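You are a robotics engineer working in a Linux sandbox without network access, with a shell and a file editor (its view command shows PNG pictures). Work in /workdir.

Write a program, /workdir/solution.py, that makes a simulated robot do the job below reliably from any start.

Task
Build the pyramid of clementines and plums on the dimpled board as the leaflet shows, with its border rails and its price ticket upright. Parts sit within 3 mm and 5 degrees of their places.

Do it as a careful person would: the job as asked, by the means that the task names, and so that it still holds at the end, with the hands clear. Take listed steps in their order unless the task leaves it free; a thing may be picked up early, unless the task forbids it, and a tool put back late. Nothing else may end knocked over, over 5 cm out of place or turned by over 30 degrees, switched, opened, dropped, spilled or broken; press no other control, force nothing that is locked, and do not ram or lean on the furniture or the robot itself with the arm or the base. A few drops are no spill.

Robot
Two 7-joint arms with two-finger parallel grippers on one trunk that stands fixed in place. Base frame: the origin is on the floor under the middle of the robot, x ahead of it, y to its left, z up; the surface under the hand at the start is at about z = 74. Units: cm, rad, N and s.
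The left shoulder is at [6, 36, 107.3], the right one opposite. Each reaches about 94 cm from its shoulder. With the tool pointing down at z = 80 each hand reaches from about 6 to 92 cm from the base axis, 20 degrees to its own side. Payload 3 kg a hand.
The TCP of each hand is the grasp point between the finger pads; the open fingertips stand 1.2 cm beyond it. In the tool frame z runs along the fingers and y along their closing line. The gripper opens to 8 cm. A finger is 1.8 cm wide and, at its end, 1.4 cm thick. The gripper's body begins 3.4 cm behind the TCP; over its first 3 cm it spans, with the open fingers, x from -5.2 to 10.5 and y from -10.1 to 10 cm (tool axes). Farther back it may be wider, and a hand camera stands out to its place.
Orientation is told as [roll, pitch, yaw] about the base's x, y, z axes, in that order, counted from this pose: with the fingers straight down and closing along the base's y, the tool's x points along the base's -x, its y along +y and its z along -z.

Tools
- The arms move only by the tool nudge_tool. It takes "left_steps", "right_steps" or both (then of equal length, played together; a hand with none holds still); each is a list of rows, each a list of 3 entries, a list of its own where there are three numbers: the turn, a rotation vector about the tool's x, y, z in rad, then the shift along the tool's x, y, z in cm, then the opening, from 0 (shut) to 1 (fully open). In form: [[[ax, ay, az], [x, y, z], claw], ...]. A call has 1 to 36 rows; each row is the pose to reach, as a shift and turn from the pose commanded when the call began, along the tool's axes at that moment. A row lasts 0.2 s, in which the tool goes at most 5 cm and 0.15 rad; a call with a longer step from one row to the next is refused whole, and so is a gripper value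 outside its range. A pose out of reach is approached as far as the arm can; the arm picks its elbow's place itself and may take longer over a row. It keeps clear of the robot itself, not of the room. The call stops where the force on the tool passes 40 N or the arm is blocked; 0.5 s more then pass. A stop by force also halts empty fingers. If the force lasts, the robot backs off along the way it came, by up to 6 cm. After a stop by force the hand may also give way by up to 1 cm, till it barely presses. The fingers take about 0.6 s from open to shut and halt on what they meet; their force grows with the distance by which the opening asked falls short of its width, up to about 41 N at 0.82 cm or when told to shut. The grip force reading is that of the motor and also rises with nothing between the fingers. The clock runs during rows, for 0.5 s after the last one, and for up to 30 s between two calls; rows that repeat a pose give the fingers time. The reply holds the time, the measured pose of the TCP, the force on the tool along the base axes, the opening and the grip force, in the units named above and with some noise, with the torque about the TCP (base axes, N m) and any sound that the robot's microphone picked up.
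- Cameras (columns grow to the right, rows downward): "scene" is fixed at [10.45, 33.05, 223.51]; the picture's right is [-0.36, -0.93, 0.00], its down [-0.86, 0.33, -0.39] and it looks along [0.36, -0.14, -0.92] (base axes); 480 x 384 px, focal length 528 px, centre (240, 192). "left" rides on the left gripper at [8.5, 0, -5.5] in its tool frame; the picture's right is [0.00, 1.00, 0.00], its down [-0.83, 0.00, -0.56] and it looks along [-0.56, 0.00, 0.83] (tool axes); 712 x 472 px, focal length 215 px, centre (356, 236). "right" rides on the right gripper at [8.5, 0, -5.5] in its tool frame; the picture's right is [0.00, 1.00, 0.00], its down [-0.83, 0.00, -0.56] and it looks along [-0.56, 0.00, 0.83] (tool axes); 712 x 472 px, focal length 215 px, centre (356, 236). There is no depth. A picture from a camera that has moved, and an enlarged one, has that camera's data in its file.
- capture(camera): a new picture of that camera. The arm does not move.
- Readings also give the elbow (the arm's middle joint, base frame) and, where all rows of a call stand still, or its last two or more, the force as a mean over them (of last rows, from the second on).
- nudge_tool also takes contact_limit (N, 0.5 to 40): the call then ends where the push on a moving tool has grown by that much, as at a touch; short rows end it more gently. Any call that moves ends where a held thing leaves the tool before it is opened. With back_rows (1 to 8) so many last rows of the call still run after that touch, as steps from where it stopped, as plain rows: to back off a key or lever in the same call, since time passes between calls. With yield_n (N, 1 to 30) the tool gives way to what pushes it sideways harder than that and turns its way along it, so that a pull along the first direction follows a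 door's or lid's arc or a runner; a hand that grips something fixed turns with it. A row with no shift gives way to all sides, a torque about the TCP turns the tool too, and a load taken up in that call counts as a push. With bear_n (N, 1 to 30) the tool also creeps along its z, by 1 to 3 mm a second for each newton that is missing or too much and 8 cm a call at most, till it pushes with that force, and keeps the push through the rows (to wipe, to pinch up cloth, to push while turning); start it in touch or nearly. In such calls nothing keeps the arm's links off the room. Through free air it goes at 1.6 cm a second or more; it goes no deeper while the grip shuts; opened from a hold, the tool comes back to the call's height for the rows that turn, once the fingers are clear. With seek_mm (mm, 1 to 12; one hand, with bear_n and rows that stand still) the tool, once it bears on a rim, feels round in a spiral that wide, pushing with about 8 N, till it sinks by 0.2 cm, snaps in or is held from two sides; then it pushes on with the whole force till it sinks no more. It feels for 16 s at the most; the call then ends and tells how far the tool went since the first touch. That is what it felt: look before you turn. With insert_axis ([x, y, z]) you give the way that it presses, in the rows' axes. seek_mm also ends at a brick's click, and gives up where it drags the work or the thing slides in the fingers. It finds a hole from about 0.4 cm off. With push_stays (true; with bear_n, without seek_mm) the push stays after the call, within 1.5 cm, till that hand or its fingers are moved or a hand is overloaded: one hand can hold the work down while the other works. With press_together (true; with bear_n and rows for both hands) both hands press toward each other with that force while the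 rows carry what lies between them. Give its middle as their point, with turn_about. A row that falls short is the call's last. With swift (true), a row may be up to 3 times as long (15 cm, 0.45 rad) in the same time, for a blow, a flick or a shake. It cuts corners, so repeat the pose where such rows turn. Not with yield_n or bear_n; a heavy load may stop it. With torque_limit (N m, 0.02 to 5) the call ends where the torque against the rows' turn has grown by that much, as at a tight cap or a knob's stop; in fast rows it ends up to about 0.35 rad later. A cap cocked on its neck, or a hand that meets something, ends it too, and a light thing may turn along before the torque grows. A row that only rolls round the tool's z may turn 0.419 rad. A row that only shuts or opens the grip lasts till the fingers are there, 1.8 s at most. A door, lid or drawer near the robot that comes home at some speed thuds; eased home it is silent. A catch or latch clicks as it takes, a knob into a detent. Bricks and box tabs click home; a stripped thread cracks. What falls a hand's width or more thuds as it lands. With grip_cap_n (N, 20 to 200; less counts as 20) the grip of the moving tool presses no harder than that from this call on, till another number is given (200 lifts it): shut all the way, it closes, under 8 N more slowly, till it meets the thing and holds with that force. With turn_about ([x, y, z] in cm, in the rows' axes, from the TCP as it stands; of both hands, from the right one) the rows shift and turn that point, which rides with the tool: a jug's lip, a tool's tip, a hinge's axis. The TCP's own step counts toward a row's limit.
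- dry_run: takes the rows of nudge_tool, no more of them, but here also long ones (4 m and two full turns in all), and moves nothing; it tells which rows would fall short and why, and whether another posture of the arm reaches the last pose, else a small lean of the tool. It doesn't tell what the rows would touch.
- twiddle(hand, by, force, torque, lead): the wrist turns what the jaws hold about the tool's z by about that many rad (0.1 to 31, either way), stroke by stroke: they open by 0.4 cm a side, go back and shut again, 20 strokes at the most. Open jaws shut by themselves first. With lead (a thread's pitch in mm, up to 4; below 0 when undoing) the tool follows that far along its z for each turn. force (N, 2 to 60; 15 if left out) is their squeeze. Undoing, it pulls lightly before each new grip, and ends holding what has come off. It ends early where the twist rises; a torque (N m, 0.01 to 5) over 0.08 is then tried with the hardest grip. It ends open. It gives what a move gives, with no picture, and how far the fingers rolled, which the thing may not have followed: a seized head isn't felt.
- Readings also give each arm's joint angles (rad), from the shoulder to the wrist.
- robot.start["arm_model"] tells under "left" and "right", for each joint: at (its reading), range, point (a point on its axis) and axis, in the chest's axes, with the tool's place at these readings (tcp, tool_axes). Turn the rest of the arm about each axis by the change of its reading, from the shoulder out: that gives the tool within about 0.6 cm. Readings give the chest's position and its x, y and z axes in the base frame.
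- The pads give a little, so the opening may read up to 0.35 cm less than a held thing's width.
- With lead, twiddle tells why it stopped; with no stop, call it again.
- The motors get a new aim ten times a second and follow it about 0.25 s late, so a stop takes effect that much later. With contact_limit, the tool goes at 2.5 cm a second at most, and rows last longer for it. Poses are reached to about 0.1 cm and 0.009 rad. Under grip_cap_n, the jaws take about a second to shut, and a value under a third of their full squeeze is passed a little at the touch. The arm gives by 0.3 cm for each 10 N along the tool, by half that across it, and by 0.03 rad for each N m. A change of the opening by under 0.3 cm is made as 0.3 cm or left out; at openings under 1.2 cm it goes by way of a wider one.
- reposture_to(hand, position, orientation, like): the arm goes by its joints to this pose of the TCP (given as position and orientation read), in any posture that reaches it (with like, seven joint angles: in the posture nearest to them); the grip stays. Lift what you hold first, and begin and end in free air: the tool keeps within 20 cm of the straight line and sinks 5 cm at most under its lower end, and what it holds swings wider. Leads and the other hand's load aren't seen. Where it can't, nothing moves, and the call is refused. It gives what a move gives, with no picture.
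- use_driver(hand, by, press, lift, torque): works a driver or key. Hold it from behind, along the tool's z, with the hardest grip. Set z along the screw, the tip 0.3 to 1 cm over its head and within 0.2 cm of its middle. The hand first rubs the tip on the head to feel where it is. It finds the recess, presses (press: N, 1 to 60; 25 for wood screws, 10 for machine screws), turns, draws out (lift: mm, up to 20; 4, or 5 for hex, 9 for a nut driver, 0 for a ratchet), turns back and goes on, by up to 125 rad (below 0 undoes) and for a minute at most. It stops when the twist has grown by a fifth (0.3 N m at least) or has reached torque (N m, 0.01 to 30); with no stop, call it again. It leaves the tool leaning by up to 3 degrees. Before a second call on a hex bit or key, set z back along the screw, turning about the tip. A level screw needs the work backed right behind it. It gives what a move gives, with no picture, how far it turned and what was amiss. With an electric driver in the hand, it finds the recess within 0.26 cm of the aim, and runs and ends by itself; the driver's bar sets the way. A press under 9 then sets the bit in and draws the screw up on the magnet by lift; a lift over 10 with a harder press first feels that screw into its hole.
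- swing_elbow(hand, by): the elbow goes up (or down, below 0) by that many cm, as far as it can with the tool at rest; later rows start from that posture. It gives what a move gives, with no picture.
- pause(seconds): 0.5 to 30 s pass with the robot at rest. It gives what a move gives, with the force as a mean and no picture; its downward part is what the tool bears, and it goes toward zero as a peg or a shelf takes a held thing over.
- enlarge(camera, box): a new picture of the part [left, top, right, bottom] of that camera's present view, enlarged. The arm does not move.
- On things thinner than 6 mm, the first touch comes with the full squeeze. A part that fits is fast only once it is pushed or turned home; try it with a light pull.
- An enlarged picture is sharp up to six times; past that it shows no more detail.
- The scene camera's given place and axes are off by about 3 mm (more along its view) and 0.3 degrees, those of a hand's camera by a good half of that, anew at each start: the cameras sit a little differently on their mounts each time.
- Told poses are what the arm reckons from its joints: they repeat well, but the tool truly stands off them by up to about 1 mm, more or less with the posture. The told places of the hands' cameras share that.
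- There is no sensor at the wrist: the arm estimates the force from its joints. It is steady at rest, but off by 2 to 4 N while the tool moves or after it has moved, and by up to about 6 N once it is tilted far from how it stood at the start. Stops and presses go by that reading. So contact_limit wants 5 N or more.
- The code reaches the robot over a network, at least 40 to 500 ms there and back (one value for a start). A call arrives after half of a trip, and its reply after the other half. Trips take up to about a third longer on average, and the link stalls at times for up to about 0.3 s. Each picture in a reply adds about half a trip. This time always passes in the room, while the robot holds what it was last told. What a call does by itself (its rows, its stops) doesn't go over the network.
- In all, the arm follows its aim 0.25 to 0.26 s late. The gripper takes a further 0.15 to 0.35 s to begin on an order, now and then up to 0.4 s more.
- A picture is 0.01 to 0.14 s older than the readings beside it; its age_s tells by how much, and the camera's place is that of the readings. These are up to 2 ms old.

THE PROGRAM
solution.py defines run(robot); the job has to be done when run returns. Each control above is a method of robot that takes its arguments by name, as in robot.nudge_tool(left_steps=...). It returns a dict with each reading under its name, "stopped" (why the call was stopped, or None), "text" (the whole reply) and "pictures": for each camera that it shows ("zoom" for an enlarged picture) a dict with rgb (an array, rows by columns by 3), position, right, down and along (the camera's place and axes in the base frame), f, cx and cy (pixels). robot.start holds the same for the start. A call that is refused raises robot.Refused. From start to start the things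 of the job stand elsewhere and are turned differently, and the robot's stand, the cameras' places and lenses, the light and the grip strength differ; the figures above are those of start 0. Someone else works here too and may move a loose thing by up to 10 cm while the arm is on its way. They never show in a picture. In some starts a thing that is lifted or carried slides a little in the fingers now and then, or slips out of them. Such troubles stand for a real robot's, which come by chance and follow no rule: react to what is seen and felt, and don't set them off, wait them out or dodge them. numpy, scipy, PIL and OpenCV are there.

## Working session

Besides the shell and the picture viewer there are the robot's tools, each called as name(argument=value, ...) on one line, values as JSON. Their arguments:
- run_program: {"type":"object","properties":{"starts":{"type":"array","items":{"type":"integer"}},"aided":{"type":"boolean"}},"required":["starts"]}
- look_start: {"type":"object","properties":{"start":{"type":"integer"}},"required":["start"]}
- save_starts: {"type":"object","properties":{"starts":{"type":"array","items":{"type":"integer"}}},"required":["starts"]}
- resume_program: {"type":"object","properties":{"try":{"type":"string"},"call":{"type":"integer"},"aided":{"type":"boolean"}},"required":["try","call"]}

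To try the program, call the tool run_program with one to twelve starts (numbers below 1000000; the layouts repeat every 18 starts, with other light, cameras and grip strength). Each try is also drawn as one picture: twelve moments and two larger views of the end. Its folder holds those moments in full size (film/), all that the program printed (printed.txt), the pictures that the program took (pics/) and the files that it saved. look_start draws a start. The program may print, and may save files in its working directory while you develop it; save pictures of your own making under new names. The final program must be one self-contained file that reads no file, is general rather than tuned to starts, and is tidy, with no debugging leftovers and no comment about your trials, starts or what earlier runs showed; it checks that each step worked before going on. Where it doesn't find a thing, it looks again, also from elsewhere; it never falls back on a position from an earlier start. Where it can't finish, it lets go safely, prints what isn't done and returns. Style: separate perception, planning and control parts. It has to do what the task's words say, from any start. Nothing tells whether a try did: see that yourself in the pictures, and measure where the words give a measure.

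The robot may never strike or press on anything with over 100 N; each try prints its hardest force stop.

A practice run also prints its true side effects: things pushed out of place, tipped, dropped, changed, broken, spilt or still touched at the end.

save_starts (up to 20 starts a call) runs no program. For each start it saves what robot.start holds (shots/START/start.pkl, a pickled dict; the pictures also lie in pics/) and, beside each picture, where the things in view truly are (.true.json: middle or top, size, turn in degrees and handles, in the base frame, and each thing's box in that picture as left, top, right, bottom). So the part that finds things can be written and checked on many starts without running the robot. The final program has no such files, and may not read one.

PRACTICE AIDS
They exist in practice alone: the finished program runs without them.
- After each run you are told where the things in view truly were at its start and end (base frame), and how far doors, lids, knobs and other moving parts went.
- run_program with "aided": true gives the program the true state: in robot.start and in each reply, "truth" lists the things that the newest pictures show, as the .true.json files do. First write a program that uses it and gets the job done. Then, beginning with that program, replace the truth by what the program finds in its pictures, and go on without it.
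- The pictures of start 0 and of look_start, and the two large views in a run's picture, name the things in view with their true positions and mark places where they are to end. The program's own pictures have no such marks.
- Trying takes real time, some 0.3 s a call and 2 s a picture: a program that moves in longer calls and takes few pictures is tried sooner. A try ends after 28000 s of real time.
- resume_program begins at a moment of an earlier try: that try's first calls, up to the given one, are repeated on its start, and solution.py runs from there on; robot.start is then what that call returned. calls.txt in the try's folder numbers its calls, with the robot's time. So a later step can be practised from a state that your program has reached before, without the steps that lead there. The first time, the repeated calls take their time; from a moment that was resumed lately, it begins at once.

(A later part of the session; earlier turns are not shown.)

run_program(starts=[363,364,366,368,369,370,379,397,381,382,384,386])

```text
start 363: the program ran to its end; ended at 816 s after 362 calls; force stops 0; side effects: none; picture: runs/068_start363/film.png
truly, at the start (base frame, cm): dimpled display board middle [62.0, 5.3, 76.7], turned 87.0 degrees; green border rail middle [52.1, -20.8, 75.4], turned -96.0 degrees; green border rail middle [57.6, -20.6, 75.4], turned -91.0 degrees; white border rail middle [61.7, -22.4, 75.4], turned -90.0 degrees; white border rail middle [67.0, -21.1, 75.4], turned -92.0 degrees; clementine middle [57.0, 46.2, 77.1], turned -161.0 degrees; clementine middle [47.9, 27.7, 76.4], turned -81.0 degrees; clementine middle [57.0, 32.6, 77.1], turned 95.0 degrees; clementine middle [57.0, 25.8, 77.1], turned 13.0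 degrees; clementine middle [61.6, 57.1, 76.4], turned 157.0 degrees; clementine middle [51.0, 56.2, 76.4], turned 89.0 degrees; clementine middle [63.7, 32.6, 77.1], turned 57.0 degrees; clementine middle [86.9, 41.2, 76.4], turned 160.0 degrees; clementine middle [48.7, 45.8, 76.4], turned 0.0 degrees; clementine middle [70.6, 39.4, 77.1], turned -90.0 degrees; plum middle [85.3, -38.0, 76.4], turned -163.0 degrees
truly, at the end (base frame, cm): dimpled display board middle [59.9, 5.4, 76.7], turned 87.0 degrees; green border rail middle [49.2, 5.9, 77.6], turned -93.0 degrees; green border rail middle [68.0, 5.0, 77.6], turned -93.0 degrees; white border rail middle [58.1, -3.8, 77.6], turned -3.0 degrees; white border rail middle [59.1, 14.9, 77.6], turned -3.0 degrees; clementine middle [58.6, 5.5, 78.3], turned -165.0 degrees; clementine middle [58.3, -0.2, 78.3], turned -143.0 degrees; clementine middle [58.9, 11.1, 78.3], turned 62.0 degrees; clementine middle [53.0, 5.8, 78.3], turned 39.0 degrees; clementine middle [64.6, 10.7, 78.3], turned 154.0 degrees; clementine middle [58.5, 5.4, 84.3], turned 85.0 degrees; clementine middle [64.2, 5.1, 78.3], turned 113.0 degrees; clementine middle [63.9, -0.5, 78.3], turned -158.0 degrees; clementine middle [53.3, 11.4, 78.3], turned -3.0 degrees; clementine middle [52.8, 0.2, 78.3], turned -120.0 degrees; plum middle [61.3, 2.5, 81.3], turned -168.0 degrees
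The pyramid is built.
SUMMARY 362 calls 816 s

start 364: the program ran to its end; ended at 802 s after 376 calls; force stops 0; side effects: none; picture: runs/068_start364/film.png
truly, at the start (base frame, cm): dimpled display board middle [61.7, 8.1, 76.7], turned -97.0 degrees; green border rail middle [49.4, -23.6, 75.4], turned -91.0 degrees; green border rail middle [53.8, -27.0, 75.4], turned -90.0 degrees; white border rail middle [59.2, -24.0, 75.4], turned -91.0 degrees; white border rail middle [59.0, -8.8, 75.4], turned -171.0 degrees; clementine middle [82.0, 56.6, 76.4], turned 168.0 degrees; clementine middle [52.5, 56.9, 76.4], turned -110.0 degrees; clementine middle [57.0, 32.6, 77.1], turned 95.0 degrees; clementine middle [57.0, 25.8, 77.1], turned 13.0 degrees; clementine middle [46.9, 44.3, 76.4], turned -150.0 degrees; clementine middle [88.6, 37.2, 76.4], turned 96.0 degrees; clementine middle [47.1, 36.0, 76.4], turned 138.0 degrees; clementine middle [63.8, 25.8, 77.1], turned -74.0 degrees; clementine middle [66.1, 57.8, 76.4], turned 163.0 degrees; clementine middle [49.7, 26.9, 76.4], turned 55.0 degrees; plum middle [87.5, -21.3, 76.4], turned 80.0 degrees
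truly, at the end (base frame, cm): dimpled display board middle [60.1, 8.1, 76.7], turned -97.0 degrees; green border rail middle [70.7, 6.9, 77.6], turned -97.0 degrees; green border rail middle [52.0, 9.0, 77.6], turned -97.0 degrees; white border rail middle [62.5, 17.3, 77.6], turned 173.0 degrees; white border rail middle [60.4, -1.4, 77.6], turned 173.0 degrees; clementine middle [67.6, 12.9, 78.3], turned 161.0 degrees; clementine middle [61.4, 8.0, 78.3], turned -121.0 degrees; clementine middle [66.9, 7.4, 78.3], turned 146.0 degrees; clementine middle [55.8, 8.7, 78.3], turned 41.0 degrees; clementine middle [56.5, 14.3, 78.3], turned -68.0 degrees; clementine middle [61.4, 7.9, 84.3], turned 77.0 degrees; clementine middle [55.2, 3.1, 78.3], turned 118.0 degrees; clementine middle [60.7, 2.4, 78.3], turned -140.0 degrees; clementine middle [66.3, 1.7, 78.4], turned 144.0 degrees; clementine middle [62.0, 13.6, 78.3], turned 46.0 degrees; plum middle [64.5, 10.5, 81.3], turned 67.0 degrees
The pyramid is built.
SUMMARY 376 calls 802 s

start 366: the program ran to its end; ended at 916 s after 360 calls; force stops 0; side effects: none; picture: runs/068_start366/film.png
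truly, at the start (base frame, cm): dimpled display board middle [52.1, 9.5, 76.7], turned -75.0 degrees; green border rail middle [42.9, -20.6, 75.4], turned -87.0 degrees; green border rail middle [47.0, -18.0, 75.4], turned -90.0 degrees; white border rail middle [51.8, -19.8, 75.4], turned -91.0 degrees; white border rail middle [56.4, -21.8, 75.4], turned -86.0 degrees; clementine middle [56.0, 62.1, 76.4], turned 50.0 degrees; clementine middle [39.0, 36.5, 76.4], turned 111.0 degrees; clementine middle [47.0, 37.6, 77.1], turned 95.0 degrees; clementine middle [47.0, 30.8, 77.1], turned 13.0 degrees; clementine middle [53.8, 51.2, 77.1], turned -71.0 degrees; clementine middle [38.8, 44.6, 76.4], turned 39.0 degrees; clementine middle [53.7, 37.6, 77.1], turned 57.0 degrees; clementine middle [53.8, 30.8, 77.1], turned -74.0 degrees; clementine middle [76.2, 49.8, 76.4], turned -172.0 degrees; clementine middle [76.2, 38.6, 76.4], turned -165.0 degrees; plum middle [65.3, -9.9, 77.1], turned 145.0 degrees
truly, at the end (base frame, cm): dimpled display board middle [51.0, 9.5, 76.7], turned -75.0 degrees; green border rail middle [61.3, 12.1, 77.6], turned -75.0 degrees; green border rail middle [43.1, 7.4, 77.6], turned -75.0 degrees; white border rail middle [54.6, 0.7, 77.6], turned -165.0 degrees; white border rail middle [49.8, 18.8, 77.6], turned -165.0 degrees; clementine middle [59.1, 5.8, 78.3], turned 65.0 degrees; clementine middle [45.4, 13.7, 78.3], turned 143.0 degrees; clementine middle [57.6, 11.2, 78.3], turned 154.0 degrees; clementine middle [46.8, 8.4, 78.3], turned 57.0 degrees; clementine middle [52.2, 9.9, 78.3], turned -70.0 degrees; clementine middle [48.3, 2.9, 78.4], turned -53.0 degrees; clementine middle [53.6, 4.3, 78.3], turned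 42.0 degrees; clementine middle [50.8, 15.2, 78.3], turned -89.0 degrees; clementine middle [56.2, 16.7, 78.3], turned -162.0 degrees; clementine middle [52.2, 9.8, 84.4], turned -176.0 degrees; plum middle [48.8, 11.8, 81.4], turned 160.0 degrees
The pyramid is built.
SUMMARY 360 calls 915 s

start 368: the program ran to its end; ended at 783 s after 366 calls; force stops 0; side effects: none; picture: runs/068_start368/film.png
truly, at the start (base frame, cm): dimpled display board middle [56.6, -5.1, 76.7], turned 93.0 degrees; green border rail middle [46.0, -42.9, 75.4], turned -77.0 degrees; green border rail middle [52.6, -33.8, 75.4], turned -87.0 degrees; white border rail middle [57.5, -32.0, 75.4], turned -89.0 degrees; white border rail middle [62.4, -33.0, 75.4], turned -90.0 degrees; clementine middle [43.9, 37.8, 76.4], turned -180.0 degrees; clementine middle [52.3, 29.0, 77.1], turned -159.0 degrees; clementine middle [52.6, 22.2, 77.1], turned 96.0 degrees; clementine middle [41.8, 10.6, 76.4], turned 2.0 degrees; clementine middle [51.9, 46.7, 76.4], turned 58.0 degrees; clementine middle [65.7, 47.4, 76.4], turned 99.0 degrees; clementine middle [42.9, 20.7, 76.4], turned 141.0 degrees; clementine middle [59.4, 15.6, 77.1], turned -73.0 degrees; clementine middle [82.9, 32.4, 76.4], turned 6.0 degrees; clementine middle [65.9, 29.3, 77.1], turned -89.0 degrees; plum middle [68.5, -23.8, 77.1], turned 146.0 degrees
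truly, at the end (base frame, cm): dimpled display board middle [55.4, -5.1, 76.7], turned 93.0 degrees; green border rail middle [63.5, -4.7, 77.6], turned -87.0 degrees; green border rail middle [44.7, -5.6, 77.6], turned -87.0 degrees; white border rail middle [53.6, 4.2, 77.6], turned -177.0 degrees; white border rail middle [54.6, -14.5, 77.6], turned -177.0 degrees; clementine middle [54.1, -5.2, 78.3], turned -177.0 degrees; clementine middle [48.2, 0.2, 78.3], turned -98.0 degrees; clementine middle [54.4, -10.9, 78.3], turned 99.0 degrees; clementine middle [48.5, -5.4, 78.3], turned 12.0 degrees; clementine middle [60.0, -10.6, 78.3], turned 63.0 degrees; clementine middle [54.0, -5.1, 84.1], turned 56.0 degrees; clementine middle [59.8, -4.9, 78.3], turned -156.0 degrees; clementine middle [53.9, 0.4, 78.3], turned -128.0 degrees; clementine middle [59.5, 0.8, 78.3], turned -31.0 degrees; clementine middle [48.7, -11.0, 78.3], turned 178.0 degrees; plum middle [51.1, -2.5, 81.2], turned 146.0 degrees
The pyramid is built.
SUMMARY 366 calls 783 s

start 369: the program ran to its end; ended at 816 s after 383 calls; force stops 0; side effects: none; picture: runs/068_start369/film.png
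truly, at the start (base frame, cm): dimpled display board middle [53.6, 8.1, 76.7], turned -94.0 degrees; green border rail middle [41.2, -20.3, 75.4], turned -80.0 degrees; green border rail middle [47.9, -19.8, 75.4], turned -90.0 degrees; white border rail middle [52.9, -16.9, 75.4], turned -93.0 degrees; white border rail middle [57.4, -18.0, 75.4], turned -90.0 degrees; clementine middle [47.4, 49.1, 77.1], turned -157.0 degrees; clementine middle [78.9, 52.9, 76.4], turned 58.0 degrees; clementine middle [48.2, 35.5, 77.1], turned 98.0 degrees; clementine middle [48.5, 28.7, 77.1], turned 16.0 degrees; clementine middle [54.1, 49.5, 77.1], turned -67.0 degrees; clementine middle [60.7, 62.6, 76.4], turned 112.0 degrees; clementine middle [54.9, 35.9, 77.1], turned 60.0 degrees; clementine middle [39.0, 25.9, 76.4], turned 10.0 degrees; clementine middle [43.2, 59.5, 76.4], turned -75.0 degrees; clementine middle [39.2, 43.4, 76.4], turned 35.0 degrees; plum middle [65.3, -9.8, 77.1], turned 145.0 degrees
truly, at the end (base frame, cm): dimpled display board middle [50.3, 8.1, 76.7], turned -94.0 degrees; green border rail middle [42.2, 8.6, 77.6], turned -94.0 degrees; green border rail middle [61.0, 7.3, 77.6], turned -94.0 degrees; white border rail middle [51.0, -1.4, 77.6], turned -4.0 degrees; white border rail middle [52.3, 17.4, 77.6], turned -4.0 degrees; clementine middle [46.4, 14.0, 78.3], turned -73.0 degrees; clementine middle [56.6, 1.9, 78.3], turned 87.0 degrees; clementine middle [52.0, 13.6, 78.3], turned 63.0 degrees; clementine middle [51.2, 2.4, 78.3], turned -20.0 degrees; clementine middle [51.6, 8.1, 78.3], turned -72.0 degrees; clementine middle [51.6, 7.9, 84.3], turned 64.0 degrees; clementine middle [57.3, 7.6, 78.3], turned 114.0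 degrees; clementine middle [45.9, 8.4, 78.3], turned 7.0 degrees; clementine middle [57.7, 13.4, 78.3], turned -86.0 degrees; clementine middle [45.6, 2.8, 78.3], turned 2.0 degrees; plum middle [48.6, 5.4, 81.3], turned 142.0 degrees
[340 713] lost ticket [78.65 39.37 74.6 ]
The pyramid is built.
SUMMARY 383 calls 816 s

start 370: the program ran to its end; ended at 888 s after 375 calls; force stops 0; side effects: none; picture: runs/068_start370/film.png
truly, at the start (base frame, cm): dimpled display board middle [53.1, 8.0, 76.7], turned -90.0 degrees; green border rail middle [42.4, -16.9, 75.4], turned -90.0 degrees; green border rail middle [47.0, -23.9, 75.4], turned -87.0 degrees; white border rail middle [52.0, -23.3, 75.4], turned -90.0 degrees; white border rail middle [57.3, -22.6, 75.4], turned -85.0 degrees; clementine middle [46.5, 59.4, 76.4], turned 161.0 degrees; clementine middle [77.5, 42.2, 76.4], turned -142.0 degrees; clementine middle [47.0, 32.6, 77.1], turned 95.0 degrees; clementine middle [47.0, 25.8, 77.1], turned 13.0 degrees; clementine middle [53.8, 46.2, 77.1], turned -71.0 degrees; clementine middle [39.3, 49.1, 76.4], turned 21.0 degrees; clementine middle [38.0, 32.4, 76.4], turned 57.0 degrees; clementine middle [53.8, 25.8, 77.1], turned -74.0 degrees; clementine middle [70.2, 54.3, 76.4], turned 19.0 degrees; clementine middle [60.6, 39.4, 77.1], turned -90.0 degrees; plum middle [65.3, -14.9, 77.1], turned 145.0 degrees
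truly, at the end (base frame, cm): dimpled display board middle [50.0, 8.1, 76.7], turned -90.0 degrees; green border rail middle [60.7, 8.1, 77.6], turned -90.0 degrees; green border rail middle [41.9, 8.1, 77.6], turned -90.0 degrees; white border rail middle [51.2, 17.5, 77.6], turned -180.0 degrees; white border rail middle [51.4, -1.3, 77.6], turned 0.0 degrees; clementine middle [51.5, 8.1, 83.9], turned 85.0 degrees; clementine middle [57.1, 13.9, 78.4], turned 157.0 degrees; clementine middle [51.3, 2.3, 78.3], turned 95.0 degrees; clementine middle [45.7, 8.1, 78.3], turned -17.0 degrees; clementine middle [45.7, 2.5, 78.3], turned -78.0 degrees; clementine middle [51.3, 8.1, 78.3], turned 19.0 degrees; clementine middle [57.1, 8.1, 78.4], turned 93.0 degrees; clementine middle [51.4, 13.7, 78.3], turned -163.0 degrees; clementine middle [57.1, 2.2, 78.4], turned 26.0 degrees; clementine middle [45.7, 13.7, 78.3], turned -28.0 degrees; plum middle [48.5, 10.9, 81.2], turned 145.0 degrees
[79 200] lost white rail [ 57.1  -22.44  78.56]
The pyramid is built.
SUMMARY 375 calls 887 s

start 379: the program ran to its end; ended at 800 s after 358 calls; force stops 0; side effects: none; picture: runs/068_start379/film.png
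truly, at the start (base frame, cm): dimpled display board middle [60.8, 14.2, 76.7], turned 1.0 degrees; green border rail middle [52.0, -18.1, 75.4], turned -96.0 degrees; green border rail middle [57.6, -11.7, 75.4], turned -95.0 degrees; white border rail middle [62.8, -13.7, 75.4], turned -94.0 degrees; white border rail middle [67.9, -12.7, 75.4], turned -92.0 degrees; clementine middle [56.5, 69.4, 76.4], turned 101.0 degrees; clementine middle [49.1, 57.7, 76.4], turned -118.0 degrees; clementine middle [58.4, 40.9, 77.1], turned 96.0 degrees; clementine middle [58.5, 34.1, 77.1], turned 14.0 degrees; clementine middle [64.8, 54.7, 77.1], turned -70.0 degrees; clementine middle [64.9, 47.9, 77.1], turned 50.0 degrees; clementine middle [65.1, 41.1, 77.1], turned 58.0 degrees; clementine middle [86.2, 59.1, 76.4], turned -96.0 degrees; clementine middle [64.0, 66.8, 76.4], turned 171.0 degrees; clementine middle [48.5, 34.4, 76.4], turned -6.0 degrees; plum middle [76.3, -8.0, 77.1], turned 143.0 degrees
truly, at the end (base frame, cm): dimpled display board middle [60.7, 14.1, 76.7], turned 1.0 degrees; green border rail middle [60.8, 6.0, 77.6], turned -179.0 degrees; green border rail middle [60.5, 24.8, 77.6], turned -179.0 degrees; white border rail middle [51.3, 15.3, 77.6], turned -89.0 degrees; white border rail middle [70.1, 15.6, 77.6], turned -89.0 degrees; clementine middle [60.7, 15.4, 84.3], turned 43.0 degrees; clementine middle [60.7, 15.5, 78.3], turned -118.0 degrees; clementine middle [60.8, 9.8, 78.3], turned 68.0 degrees; clementine middle [55.1, 15.4, 78.3], turned 45.0 degrees; clementine middle [55.2, 9.7, 78.3], turned -71.0 degrees; clementine middle [55.0, 21.0, 78.3], turned 51.0 degrees; clementine middle [66.3, 15.5, 78.3], turned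 121.0 degrees; clementine middle [66.3, 21.2, 78.4], turned -100.0 degrees; clementine middle [66.4, 9.9, 78.3], turned 174.0 degrees; clementine middle [60.6, 21.1, 78.3], turned -65.0 degrees; plum middle [57.8, 18.2, 81.3], turned 125.0 degrees
The pyramid is built.
SUMMARY 358 calls 800 s

start 397: the program ran to its end; ended at 894 s after 380 calls; force stops 0; side effects: none; picture: runs/068_start397/film.png
truly, at the start (base frame, cm): dimpled display board middle [60.8, 14.2, 76.7], turned 1.0 degrees; green border rail middle [52.0, -18.1, 75.4], turned -96.0 degrees; green border rail middle [57.6, -11.7, 75.4], turned -95.0 degrees; white border rail middle [62.8, -13.7, 75.4], turned -94.0 degrees; white border rail middle [67.9, -12.7, 75.4], turned -92.0 degrees; clementine middle [56.5, 69.4, 76.4], turned 101.0 degrees; clementine middle [49.1, 57.7, 76.4], turned -118.0 degrees; clementine middle [58.4, 40.9, 77.1], turned 96.0 degrees; clementine middle [58.5, 34.1, 77.1], turned 14.0 degrees; clementine middle [64.8, 54.7, 77.1], turned -70.0 degrees; clementine middle [64.9, 47.9, 77.1], turned 50.0 degrees; clementine middle [65.1, 41.1, 77.1], turned 58.0 degrees; clementine middle [86.2, 59.1, 76.4], turned -96.0 degrees; clementine middle [64.0, 66.8, 76.4], turned 171.0 degrees; clementine middle [48.5, 34.4, 76.4], turned -6.0 degrees; plum middle [76.3, -8.0, 77.1], turned 143.0 degrees
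truly, at the end (base frame, cm): dimpled display board middle [60.2, 14.2, 76.7], turned 2.0 degrees; green border rail middle [60.4, 6.2, 77.6], turned -178.0 degrees; green border rail middle [59.9, 24.9, 77.6], turned -178.0 degrees; white border rail middle [50.7, 15.2, 77.6], turned -88.0 degrees; white border rail middle [69.5, 15.8, 77.6], turned -88.0 degrees; clementine middle [65.9, 10.1, 78.3], turned 73.0 degrees; clementine middle [60.2, 15.5, 78.3], turned -118.0 degrees; clementine middle [60.3, 9.9, 78.3], turned 69.0 degrees; clementine middle [54.6, 15.4, 78.3], turned -16.0 degrees; clementine middle [54.7, 9.8, 78.3], turned -61.0 degrees; clementine middle [54.4, 21.0, 78.3], turned 51.0 degrees; clementine middle [60.2, 15.5, 84.3], turned -113.0 degrees; clementine middle [65.6, 21.2, 78.3], turned 174.0 degrees; clementine middle [60.0, 21.2, 78.3], turned -96.0 degrees; plum middle [57.3, 18.2, 81.3], turned 126.0 degrees; plum middle [63.1, 12.8, 81.3], turned 68.0 degrees
The pyramid is built.
SUMMARY 380 calls 894 s

start 381: the program ran to its end; ended at 738 s after 377 calls; force stops 0; side effects: none; picture: runs/068_start381/film.png
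truly, at the start (base frame, cm): dimpled display board middle [62.0, 5.3, 76.7], turned 87.0 degrees; green border rail middle [52.1, -20.8, 75.4], turned -96.0 degrees; green border rail middle [57.6, -20.6, 75.4], turned -91.0 degrees; white border rail middle [61.7, -22.4, 75.4], turned -90.0 degrees; white border rail middle [67.0, -21.0, 75.4], turned -92.0 degrees; clementine middle [57.0, 46.3, 77.1], turned -161.0 degrees; clementine middle [47.9, 27.7, 76.4], turned -81.0 degrees; clementine middle [57.0, 32.6, 77.1], turned 95.0 degrees; clementine middle [57.0, 25.8, 77.1], turned 13.0 degrees; clementine middle [61.5, 57.1, 76.4], turned 157.0 degrees; clementine middle [51.0, 56.2, 76.4], turned 89.0 degrees; clementine middle [63.7, 32.6, 77.1], turned 57.0 degrees; clementine middle [86.9, 41.3, 76.4], turned 160.0 degrees; clementine middle [48.7, 45.8, 76.4], turned 0.0 degrees; clementine middle [70.6, 39.5, 77.1], turned -90.0 degrees; plum middle [85.3, -38.0, 76.4], turned -163.0 degrees
truly, at the end (base frame, cm): dimpled display board middle [60.1, 5.3, 76.7], turned 87.0 degrees; green border rail middle [49.4, 5.8, 77.6], turned -93.0 degrees; green border rail middle [68.2, 4.8, 77.6], turned -94.0 degrees; white border rail middle [58.2, -4.0, 77.6], turned -4.0 degrees; white border rail middle [59.4, 14.7, 77.6], turned -4.0 degrees; clementine middle [58.9, 5.3, 78.3], turned -164.0 degrees; clementine middle [58.5, -0.2, 78.3], turned -171.0 degrees; clementine middle [59.2, 11.0, 78.3], turned 61.0 degrees; clementine middle [53.2, 5.7, 78.3], turned -20.0 degrees; clementine middle [64.8, 10.6, 78.3], turned 152.0 degrees; clementine middle [58.8, 5.3, 84.2], turned 85.0 degrees; clementine middle [64.5, 5.0, 78.4], turned 114.0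 degrees; clementine middle [64.1, -0.6, 78.3], turned -155.0 degrees; clementine middle [53.6, 11.3, 78.3], turned 87.0 degrees; clementine middle [52.9, 0.2, 78.3], turned -118.0 degrees; plum middle [61.5, 2.3, 81.3], turned -168.0 degrees
The pyramid is built.
SUMMARY 377 calls 738 s

start 382: the program ran to its end; ended at 873 s after 409 calls; force stops 0; side effects: none; picture: runs/068_start382/film.png
truly, at the start (base frame, cm): dimpled display board middle [61.7, 8.1, 76.7], turned -97.0 degrees; green border rail middle [49.4, -23.6, 75.4], turned -91.0 degrees; green border rail middle [53.8, -27.0, 75.4], turned -90.0 degrees; white border rail middle [59.2, -24.0, 75.4], turned -91.0 degrees; white border rail middle [59.0, -8.8, 75.4], turned -171.0 degrees; clementine middle [82.0, 56.6, 76.4], turned 168.0 degrees; clementine middle [52.5, 56.9, 76.4], turned -110.0 degrees; clementine middle [57.0, 32.6, 77.1], turned 95.0 degrees; clementine middle [57.0, 25.8, 77.1], turned 13.0 degrees; clementine middle [46.9, 44.3, 76.4], turned -150.0 degrees; clementine middle [88.6, 37.2, 76.4], turned 96.0 degrees; clementine middle [47.1, 36.0, 76.4], turned 138.0 degrees; clementine middle [63.8, 25.8, 77.1], turned -74.0 degrees; clementine middle [66.1, 57.8, 76.4], turned 163.0 degrees; clementine middle [49.7, 26.9, 76.4], turned 55.0 degrees; plum middle [87.5, -21.3, 76.4], turned 80.0 degrees
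truly, at the end (base frame, cm): dimpled display board middle [60.1, 8.3, 76.7], turned -97.0 degrees; green border rail middle [70.6, 6.9, 77.6], turned -97.0 degrees; green border rail middle [52.0, 9.2, 77.6], turned -97.0 degrees; white border rail middle [62.4, 17.5, 77.6], turned 173.0 degrees; white border rail middle [60.2, -1.2, 77.6], turned 173.0 degrees; clementine middle [61.4, 8.1, 78.3], turned -122.0 degrees; clementine middle [66.9, 7.5, 78.3], turned 147.0 degrees; clementine middle [55.8, 8.8, 78.3], turned 37.0 degrees; clementine middle [56.5, 14.4, 78.3], turned -71.0 degrees; clementine middle [61.4, 8.1, 84.3], turned 71.0 degrees; clementine middle [55.1, 3.2, 78.3], turned 118.0 degrees; clementine middle [60.6, 2.5, 78.3], turned -141.0 degrees; clementine middle [66.3, 1.8, 78.3], turned 143.0 degrees; clementine middle [62.0, 13.7, 78.3], turned 47.0 degrees; plum middle [64.4, 10.6, 81.3], turned 64.0 degrees; plum middle [59.0, 11.2, 81.4], turned -154.0 degrees
[33 90] lost green rail [53.54  4.63 83.44]
[93 247] lost green rail [ 49.32 -23.69  74.  ]
The pyramid is built.
SUMMARY 409 calls 873 s

start 384: the program ran to its end; ended at 739 s after 367 calls; force stops 0; side effects: none; picture: runs/068_start384/film.png
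truly, at the start (base frame, cm): dimpled display board middle [52.1, 9.5, 76.7], turned -75.0 degrees; green border rail middle [42.9, -20.6, 75.4], turned -87.0 degrees; green border rail middle [47.0, -18.0, 75.4], turned -90.0 degrees; white border rail middle [51.8, -19.8, 75.4], turned -91.0 degrees; white border rail middle [56.4, -21.8, 75.4], turned -86.0 degrees; clementine middle [55.9, 62.1, 76.4], turned 50.0 degrees; clementine middle [38.9, 36.5, 76.4], turned 111.0 degrees; clementine middle [47.0, 37.6, 77.1], turned 95.0 degrees; clementine middle [47.0, 30.8, 77.1], turned 13.0 degrees; clementine middle [53.7, 51.2, 77.1], turned -71.0 degrees; clementine middle [38.7, 44.6, 76.4], turned 39.0 degrees; clementine middle [53.7, 37.6, 77.1], turned 57.0 degrees; clementine middle [53.8, 30.8, 77.1], turned -74.0 degrees; clementine middle [76.1, 49.8, 76.4], turned -172.0 degrees; clementine middle [76.2, 38.6, 76.4], turned -165.0 degrees; plum middle [65.3, -9.8, 77.1], turned 145.0 degrees
truly, at the end (base frame, cm): dimpled display board middle [50.8, 9.4, 76.7], turned -75.0 degrees; green border rail middle [61.2, 12.1, 77.6], turned -75.0 degrees; green border rail middle [42.9, 7.4, 77.6], turned -75.0 degrees; white border rail middle [54.4, 0.6, 77.6], turned -165.0 degrees; white border rail middle [49.7, 18.8, 77.6], turned -165.0 degrees; clementine middle [58.9, 5.7, 78.3], turned 72.0 degrees; clementine middle [45.3, 13.7, 78.3], turned -165.0 degrees; clementine middle [57.4, 11.2, 78.3], turned 154.0 degrees; clementine middle [46.6, 8.4, 78.3], turned 61.0 degrees; clementine middle [52.1, 9.8, 78.3], turned -70.0 degrees; clementine middle [48.0, 2.9, 78.3], turned -52.0 degrees; clementine middle [53.5, 4.3, 78.3], turned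 41.0 degrees; clementine middle [50.7, 15.1, 78.3], turned -89.0 degrees; clementine middle [56.1, 16.6, 78.3], turned 164.0 degrees; clementine middle [52.0, 9.8, 84.4], turned -178.0 degrees; plum middle [48.7, 11.7, 81.4], turned 158.0 degrees
The pyramid is built.
SUMMARY 367 calls 739 s

start 386: the program ran to its end; ended at 835 s after 372 calls; force stops 0; side effects: none; picture: runs/068_start386/film.png
truly, at the start (base frame, cm): dimpled display board middle [56.6, -5.1, 76.7], turned 93.0 degrees; green border rail middle [46.0, -42.9, 75.4], turned -77.0 degrees; green border rail middle [52.6, -33.8, 75.4], turned -87.0 degrees; white border rail middle [57.5, -32.0, 75.4], turned -89.0 degrees; white border rail middle [62.4, -33.0, 75.4], turned -90.0 degrees; clementine middle [43.9, 37.8, 76.4], turned -180.0 degrees; clementine middle [52.3, 29.0, 77.1], turned -159.0 degrees; clementine middle [52.6, 22.2, 77.1], turned 96.0 degrees; clementine middle [41.8, 10.6, 76.4], turned 2.0 degrees; clementine middle [51.9, 46.7, 76.4], turned 58.0 degrees; clementine middle [65.7, 47.4, 76.4], turned 99.0 degrees; clementine middle [42.9, 20.7, 76.4], turned 141.0 degrees; clementine middle [59.4, 15.6, 77.1], turned -73.0 degrees; clementine middle [82.9, 32.4, 76.4], turned 6.0 degrees; clementine middle [65.9, 29.3, 77.1], turned -89.0 degrees; plum middle [68.5, -23.8, 77.1], turned 146.0 degrees
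truly, at the end (base frame, cm): dimpled display board middle [55.6, -5.1, 76.7], turned 93.0 degrees; green border rail middle [44.9, -5.6, 77.6], turned -87.0 degrees; green border rail middle [63.6, -4.8, 77.6], turned -87.0 degrees; white border rail middle [53.8, 4.2, 77.6], turned -178.0 degrees; white border rail middle [54.7, -14.6, 77.6], turned -177.0 degrees; clementine middle [54.3, -5.2, 78.3], turned -177.0 degrees; clementine middle [48.4, 0.2, 78.3], turned -97.0 degrees; clementine middle [54.5, -10.9, 78.3], turned 99.0 degrees; clementine middle [48.6, -5.4, 78.3], turned 10.0 degrees; clementine middle [60.1, -10.6, 78.3], turned 60.0 degrees; clementine middle [54.2, -5.1, 84.2], turned 58.0 degrees; clementine middle [59.9, -4.9, 78.3], turned -157.0 degrees; clementine middle [54.0, 0.4, 78.3], turned -130.0 degrees; clementine middle [59.6, 0.7, 78.3], turned -31.0 degrees; clementine middle [48.9, -11.2, 78.4], turned -173.0 degrees; plum middle [51.2, -2.5, 81.3], turned 148.0 degrees
[28 93] lost green rail [ 53.5  -35.05  74.  ]
[77 192] lost white rail [ 56.85 -21.49  80.15]
The pyramid is built.
SUMMARY 372 calls 835 s
```

```bash
cd /workdir && ls && wc -l src/*.py && cat runs/068_start370/log.txt | tail -80
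```

```text
bak
dev
pics
runs
shots
solution.py
src
start0
view
   295 src/a_model.py
   364 src/b_vision.py
   317 src/c_search.py
   205 src/d_scene.py
   507 src/e_plan.py
   111 src/f_control.py
   552 src/g_task.py
  2351 total
[135 342]   gripped 4.6 12.2 [ 0.02 -0.07  0.03]
[136 344]  put [ 0.   -5.6   4.31] [45.71  8.14 78.9 ] yaw 15 lean [0. 0.] gap 5.6 hold [0.  0.  0.5] cost 0.36
[140 350]   held 0.93 [-0.22  0.05  0.25] [0. 0. 0.]
[145 358] == placed 5 setbacks 0 missing 0 q [ 0.6 -0.   0. ] [-0.2  0.   0. ]
[145 358]  seize clementine [53.68 25.83 77.69] yaw 14 lean [0. 0.] gap 7.2 hold [0.  0.  0.5] cost 0.00
[151 372]   gripped 4.64 14.1 [-0.04  0.02  0.02]
[152 373]  put [-5.6   0.    4.31] [51.28 13.73 78.88] yaw -74 lean [0. 0.] gap 5.6 hold [0.  0.  0.5] cost 0.49
[160 388] == placed 6 setbacks 0 missing 0 q [ 0.2  0.2 -0.1] [-0.2  0.   0. ]
[160 388]  seize clementine [47.04 32.56 77.7 ] yaw -75 lean [0. 0.] gap 7.2 hold [0.  0.  0.5] cost 0.00
[166 401]   gripped 4.66 15.9 [-0.04 -0.01 -0.02]
[167 403]  put [5.6  0.   4.31] [51.3  2.6 78.9] yaw -74 lean [0. 0.] gap 5.6 hold [0.  0.  0.5] cost 0.10
[175 418] == placed 7 setbacks 0 missing 0 q [ 0.4  0.2 -0.2] [-0.2  0.   0. ]
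[175 418]  seize clementine [38.15 32.53 77.04] yaw -59 lean [-8.  8.] gap 7.2 hold [0.  0.  0.5] cost 0.66
[182 434]   gripped 4.62 14.3 [ 0.03 -0.05  0.04]
[184 437]  put [0.   5.6  4.31] [56.91  8.2  78.88] yaw -14 lean [0. 0.] gap 5.6 hold [0.  0.  0.5] cost 0.40
[187 444]   held 0.9 [-0.41  0.03  0.41] [-0. -0. -0.]
[192 452] == placed 8 setbacks 0 missing 0 q [ 0.4  0.1 -0.1] [-0.2  0.   0. ]
[192 452]  seize clementine [60.51 39.52 77.61] yaw -14 lean [0. 0.] gap 7.2 hold [0.  0.  0.5] cost 0.00
[198 467]   gripped 4.6 14.0 [0.03 0.03 0.01]
[199 468]  put [-5.6  -5.6   4.31] [45.78 13.67 79.76] yaw 45 lean [-11.  11.] gap 5.6 hold [0.  0.  0.5] cost 2.03
[207 483] == placed 9 setbacks 0 missing 0 q [ 0.5 -0.  -0.1] [-0.2  0.   0. ]
[207 483]  seize clementine [53.73 46.24 77.76] yaw 45 lean [0. 0.] gap 7.2 hold [0.  0.  0.5] cost 0.23
[213 498]   gripped 4.64 13.9 [ 0.07  0.06 -0.05]
[214 500]  put [ 5.6  -5.6   4.31] [45.69  2.51 80.7 ] yaw 45 lean [0. 0.] gap 5.6 hold [0.  0.  0.5] cost 1.93
[218 509]   held 0.48 [0.16 0.07 0.4 ] [-0.  0. -0.]
[218 509]   board 0.83 [0.01 0.04 0.02] 0.04
[223 518]   board 0.82 [-0.01 -0.    0.  ] 0.02
[223 518] == placed 10 setbacks 0 missing 0 q [ 0.6  0.1 -0.1] [-0.2  0.   0. ]
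[223 518]  seize clementine [39.39 49.09 77.02] yaw 45 lean [0. 0.] gap 7.2 hold [0.  0.  0.5] cost 0.00
[229 535]   gripped 4.66 16.2 [ 0.03 -0.02  0.03]
[230 536]  put [0.   0.   4.31] [51.31  8.14 78.92] yaw 45 lean [0. 0.] gap 5.6 hold [0.  0.  0.5] cost 0.11
[238 553] == placed 11 setbacks 0 missing 0 q [ 0.6 -0.   0. ] [-0.2  0.   0. ]
[238 553]  seize clementine [77.37 42.11 76.9 ] yaw 14 lean [0. 0.] gap 7.2 hold [0.  0.  0.5] cost 0.26
[245 579]   gripped 4.66 16.5 [0.03 0.01 0.03]
[246 581]  put [-5.6   5.6   4.31] [56.78 13.66 80.19] yaw -44 lean [11. 11.] gap 5.6 hold [0.  0.  0.5] cost 2.15
[254 602] == placed 12 setbacks 0 missing 0 q [ 0.6 -0.1 -0.5] [-0.2  0.   0. ]
[254 602]  seize clementine [70.23 54.32 76.93] yaw -45 lean [0. 0.] gap 7.2 hold [0.  0.  0.5] cost 0.23
[260 618]   gripped 4.64 14.0 [ 0.02  0.05 -0.01]
[261 619]  put [5.6  5.6  4.31] [56.79  2.6  80.73] yaw -44 lean [0. 0.] gap 5.6 hold [0.  0.  0.5] cost 1.93
[270 638] == placed 13 setbacks 0 missing 0 q [ 0.4  0.2 -0.1] [-0.2  0.   0. ]
[270 638]  seize plum [ 65.12 -14.8   77.67] yaw 0 lean [0. 0.] gap 7.2 hold [0.  0.  0.5] cost 0.09
[276 660]   gripped 4.58 13.5 [-0.04  0.07 -0.01]
[277 662]  put [-2.8  -2.8   7.27] [48.45 10.95 81.83] yaw 0 lean [0. 0.] gap 5.6 hold [0.  0.  0.5] cost 0.10
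[284 675] == placed 14 setbacks 0 missing 0 q [-0.1 -0.1 -0.1] [ 0.5  0.4 -0.3]
[284 675]  seize plum [ 75.03 -30.14  77.05] yaw 0 lean [0. 0.] gap 7.2 hold [0.  0.  0.5] cost 0.00
[291 694]   gripped 4.62 15.1 [-0.02 -0.    0.06]
[292 695]  put [ 2.8  -2.8   7.27] [48.41  5.35 81.85] yaw 90 lean [0. 0.] gap 5.6 hold [0.  0.  0.5] cost 0.49
[295 704]   board 0.84 [ 0.02 -0.03  0.  ] -0.11
[300 713]   sits plum 0.98 0.85 0.37 0.0
[300 713] == placed 15 setbacks 0 missing 0 q [-0.1 -0.1 -0.1] [ 0.1  0.6 -0.5]
[300 713]  seize plum [ 58.84 -37.76  76.94] yaw 90 lean [0. 0.] gap 7.2 hold [0.  0.  0.5] cost 0.00
[305 727]   gripped 4.64 15.6 [0.05 0.04 0.03]
[306 729]  put [-2.8   2.8   7.27] [53.94 10.96 81.85] yaw 0 lean [0. 0.] gap 5.6 hold [0.  0.  0.5] cost 0.49
[314 746] == placed 16 setbacks 0 missing 0 q [-0.1 -0.1 -0.1] [ 0.5  0.3 -0.3]
[314 746]  seize plum [ 51.5  -41.99  76.96] yaw 0 lean [0. 0.] gap 7.2 hold [0.  0.  0.5] cost 0.00
[322 765]   gripped 4.6 11.8 [0.   0.05 0.06]
[323 767]  put [2.8  2.8  7.27] [53.96  5.39 82.46] yaw -44 lean [0. 0.] gap 5.6 hold [0.  0.  0.5] cost 1.08
[330 782]   sits plum 0.94 0.76 0.3 0.0
[330 782] == placed 17 setbacks 0 missing 0 q [-0.1 -0.1 -0.1] [ 0.5  0.2 -0.2]
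[330 782]  seize clementine [46.62 59.65 76.84] yaw 75 lean [0. 0.] gap 7.2 hold [0.  0.  0.5] cost 0.36
[338 805]   gripped 4.62 14.7 [-0.04  0.    0.05]
[339 806]  put [ 0.    0.   10.22] [51.17  8.15 84.81] yaw 0 lean [0. 0.] gap 5.6 hold [0.  0.  0.5] cost 0.46
[341 813]   held 0.49 [ 0.29  0.04 -0.15] [0. 0. 0.]
[343 819]   lowered [0.04 0.03 0.18]
[346 823]   sits clementine 1.0 0.86 0.27 0.0
[346 823] == placed 18 setbacks 0 missing 0 q [ 0.3  0.3 -0.1] [ 0.1 -0.2 -0.2]
[346 823]  seize ticket [69.81 43.7  79.3 ] yaw 77 lean [-0.  0.] gap 2.3 hold [0.  0.  4.7] cost 0.83
[350 833]   loose ticket 0.68 True [0.04 0.01 0.  ]
[352 839]   gripped 0.34 31.1 [ 0.03 -0.04 -0.  ]
[353 840]  put [  0.  -12.8   2.4] [38.5   8.1  81.07] yaw -89 lean [0. 0.] gap 2.2 hold [0.  0.  4.7] cost 0.63
[358 853]   held 1.0 [-0.15  0.01 -0.01] [-0.02  0.14  0.  ]
[361 859]   held 1.0 [-0.08  0.02  0.05] [-0.06  0.5   0.  ]
[361 859]   seated [-0.14  0.01  0.12] 0.53
[368 868]   lean 0.73
[368 868]   sits ticket 1.0 0.88 0.05 0.73
[368 868] == placed 19 setbacks 0 missing 0 q [ 0.2  0.4 -0.1] [ 0.1 -0.2 -0.2]
[373 879]   sits white rail 0.93 0.85 0.49 0.22
[373 879]   sits ticket 0.52 0.74 0.03 0.13
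[373 879]   sits white rail 0.94 0.81 0.34 0.28
The pyramid is built.
```

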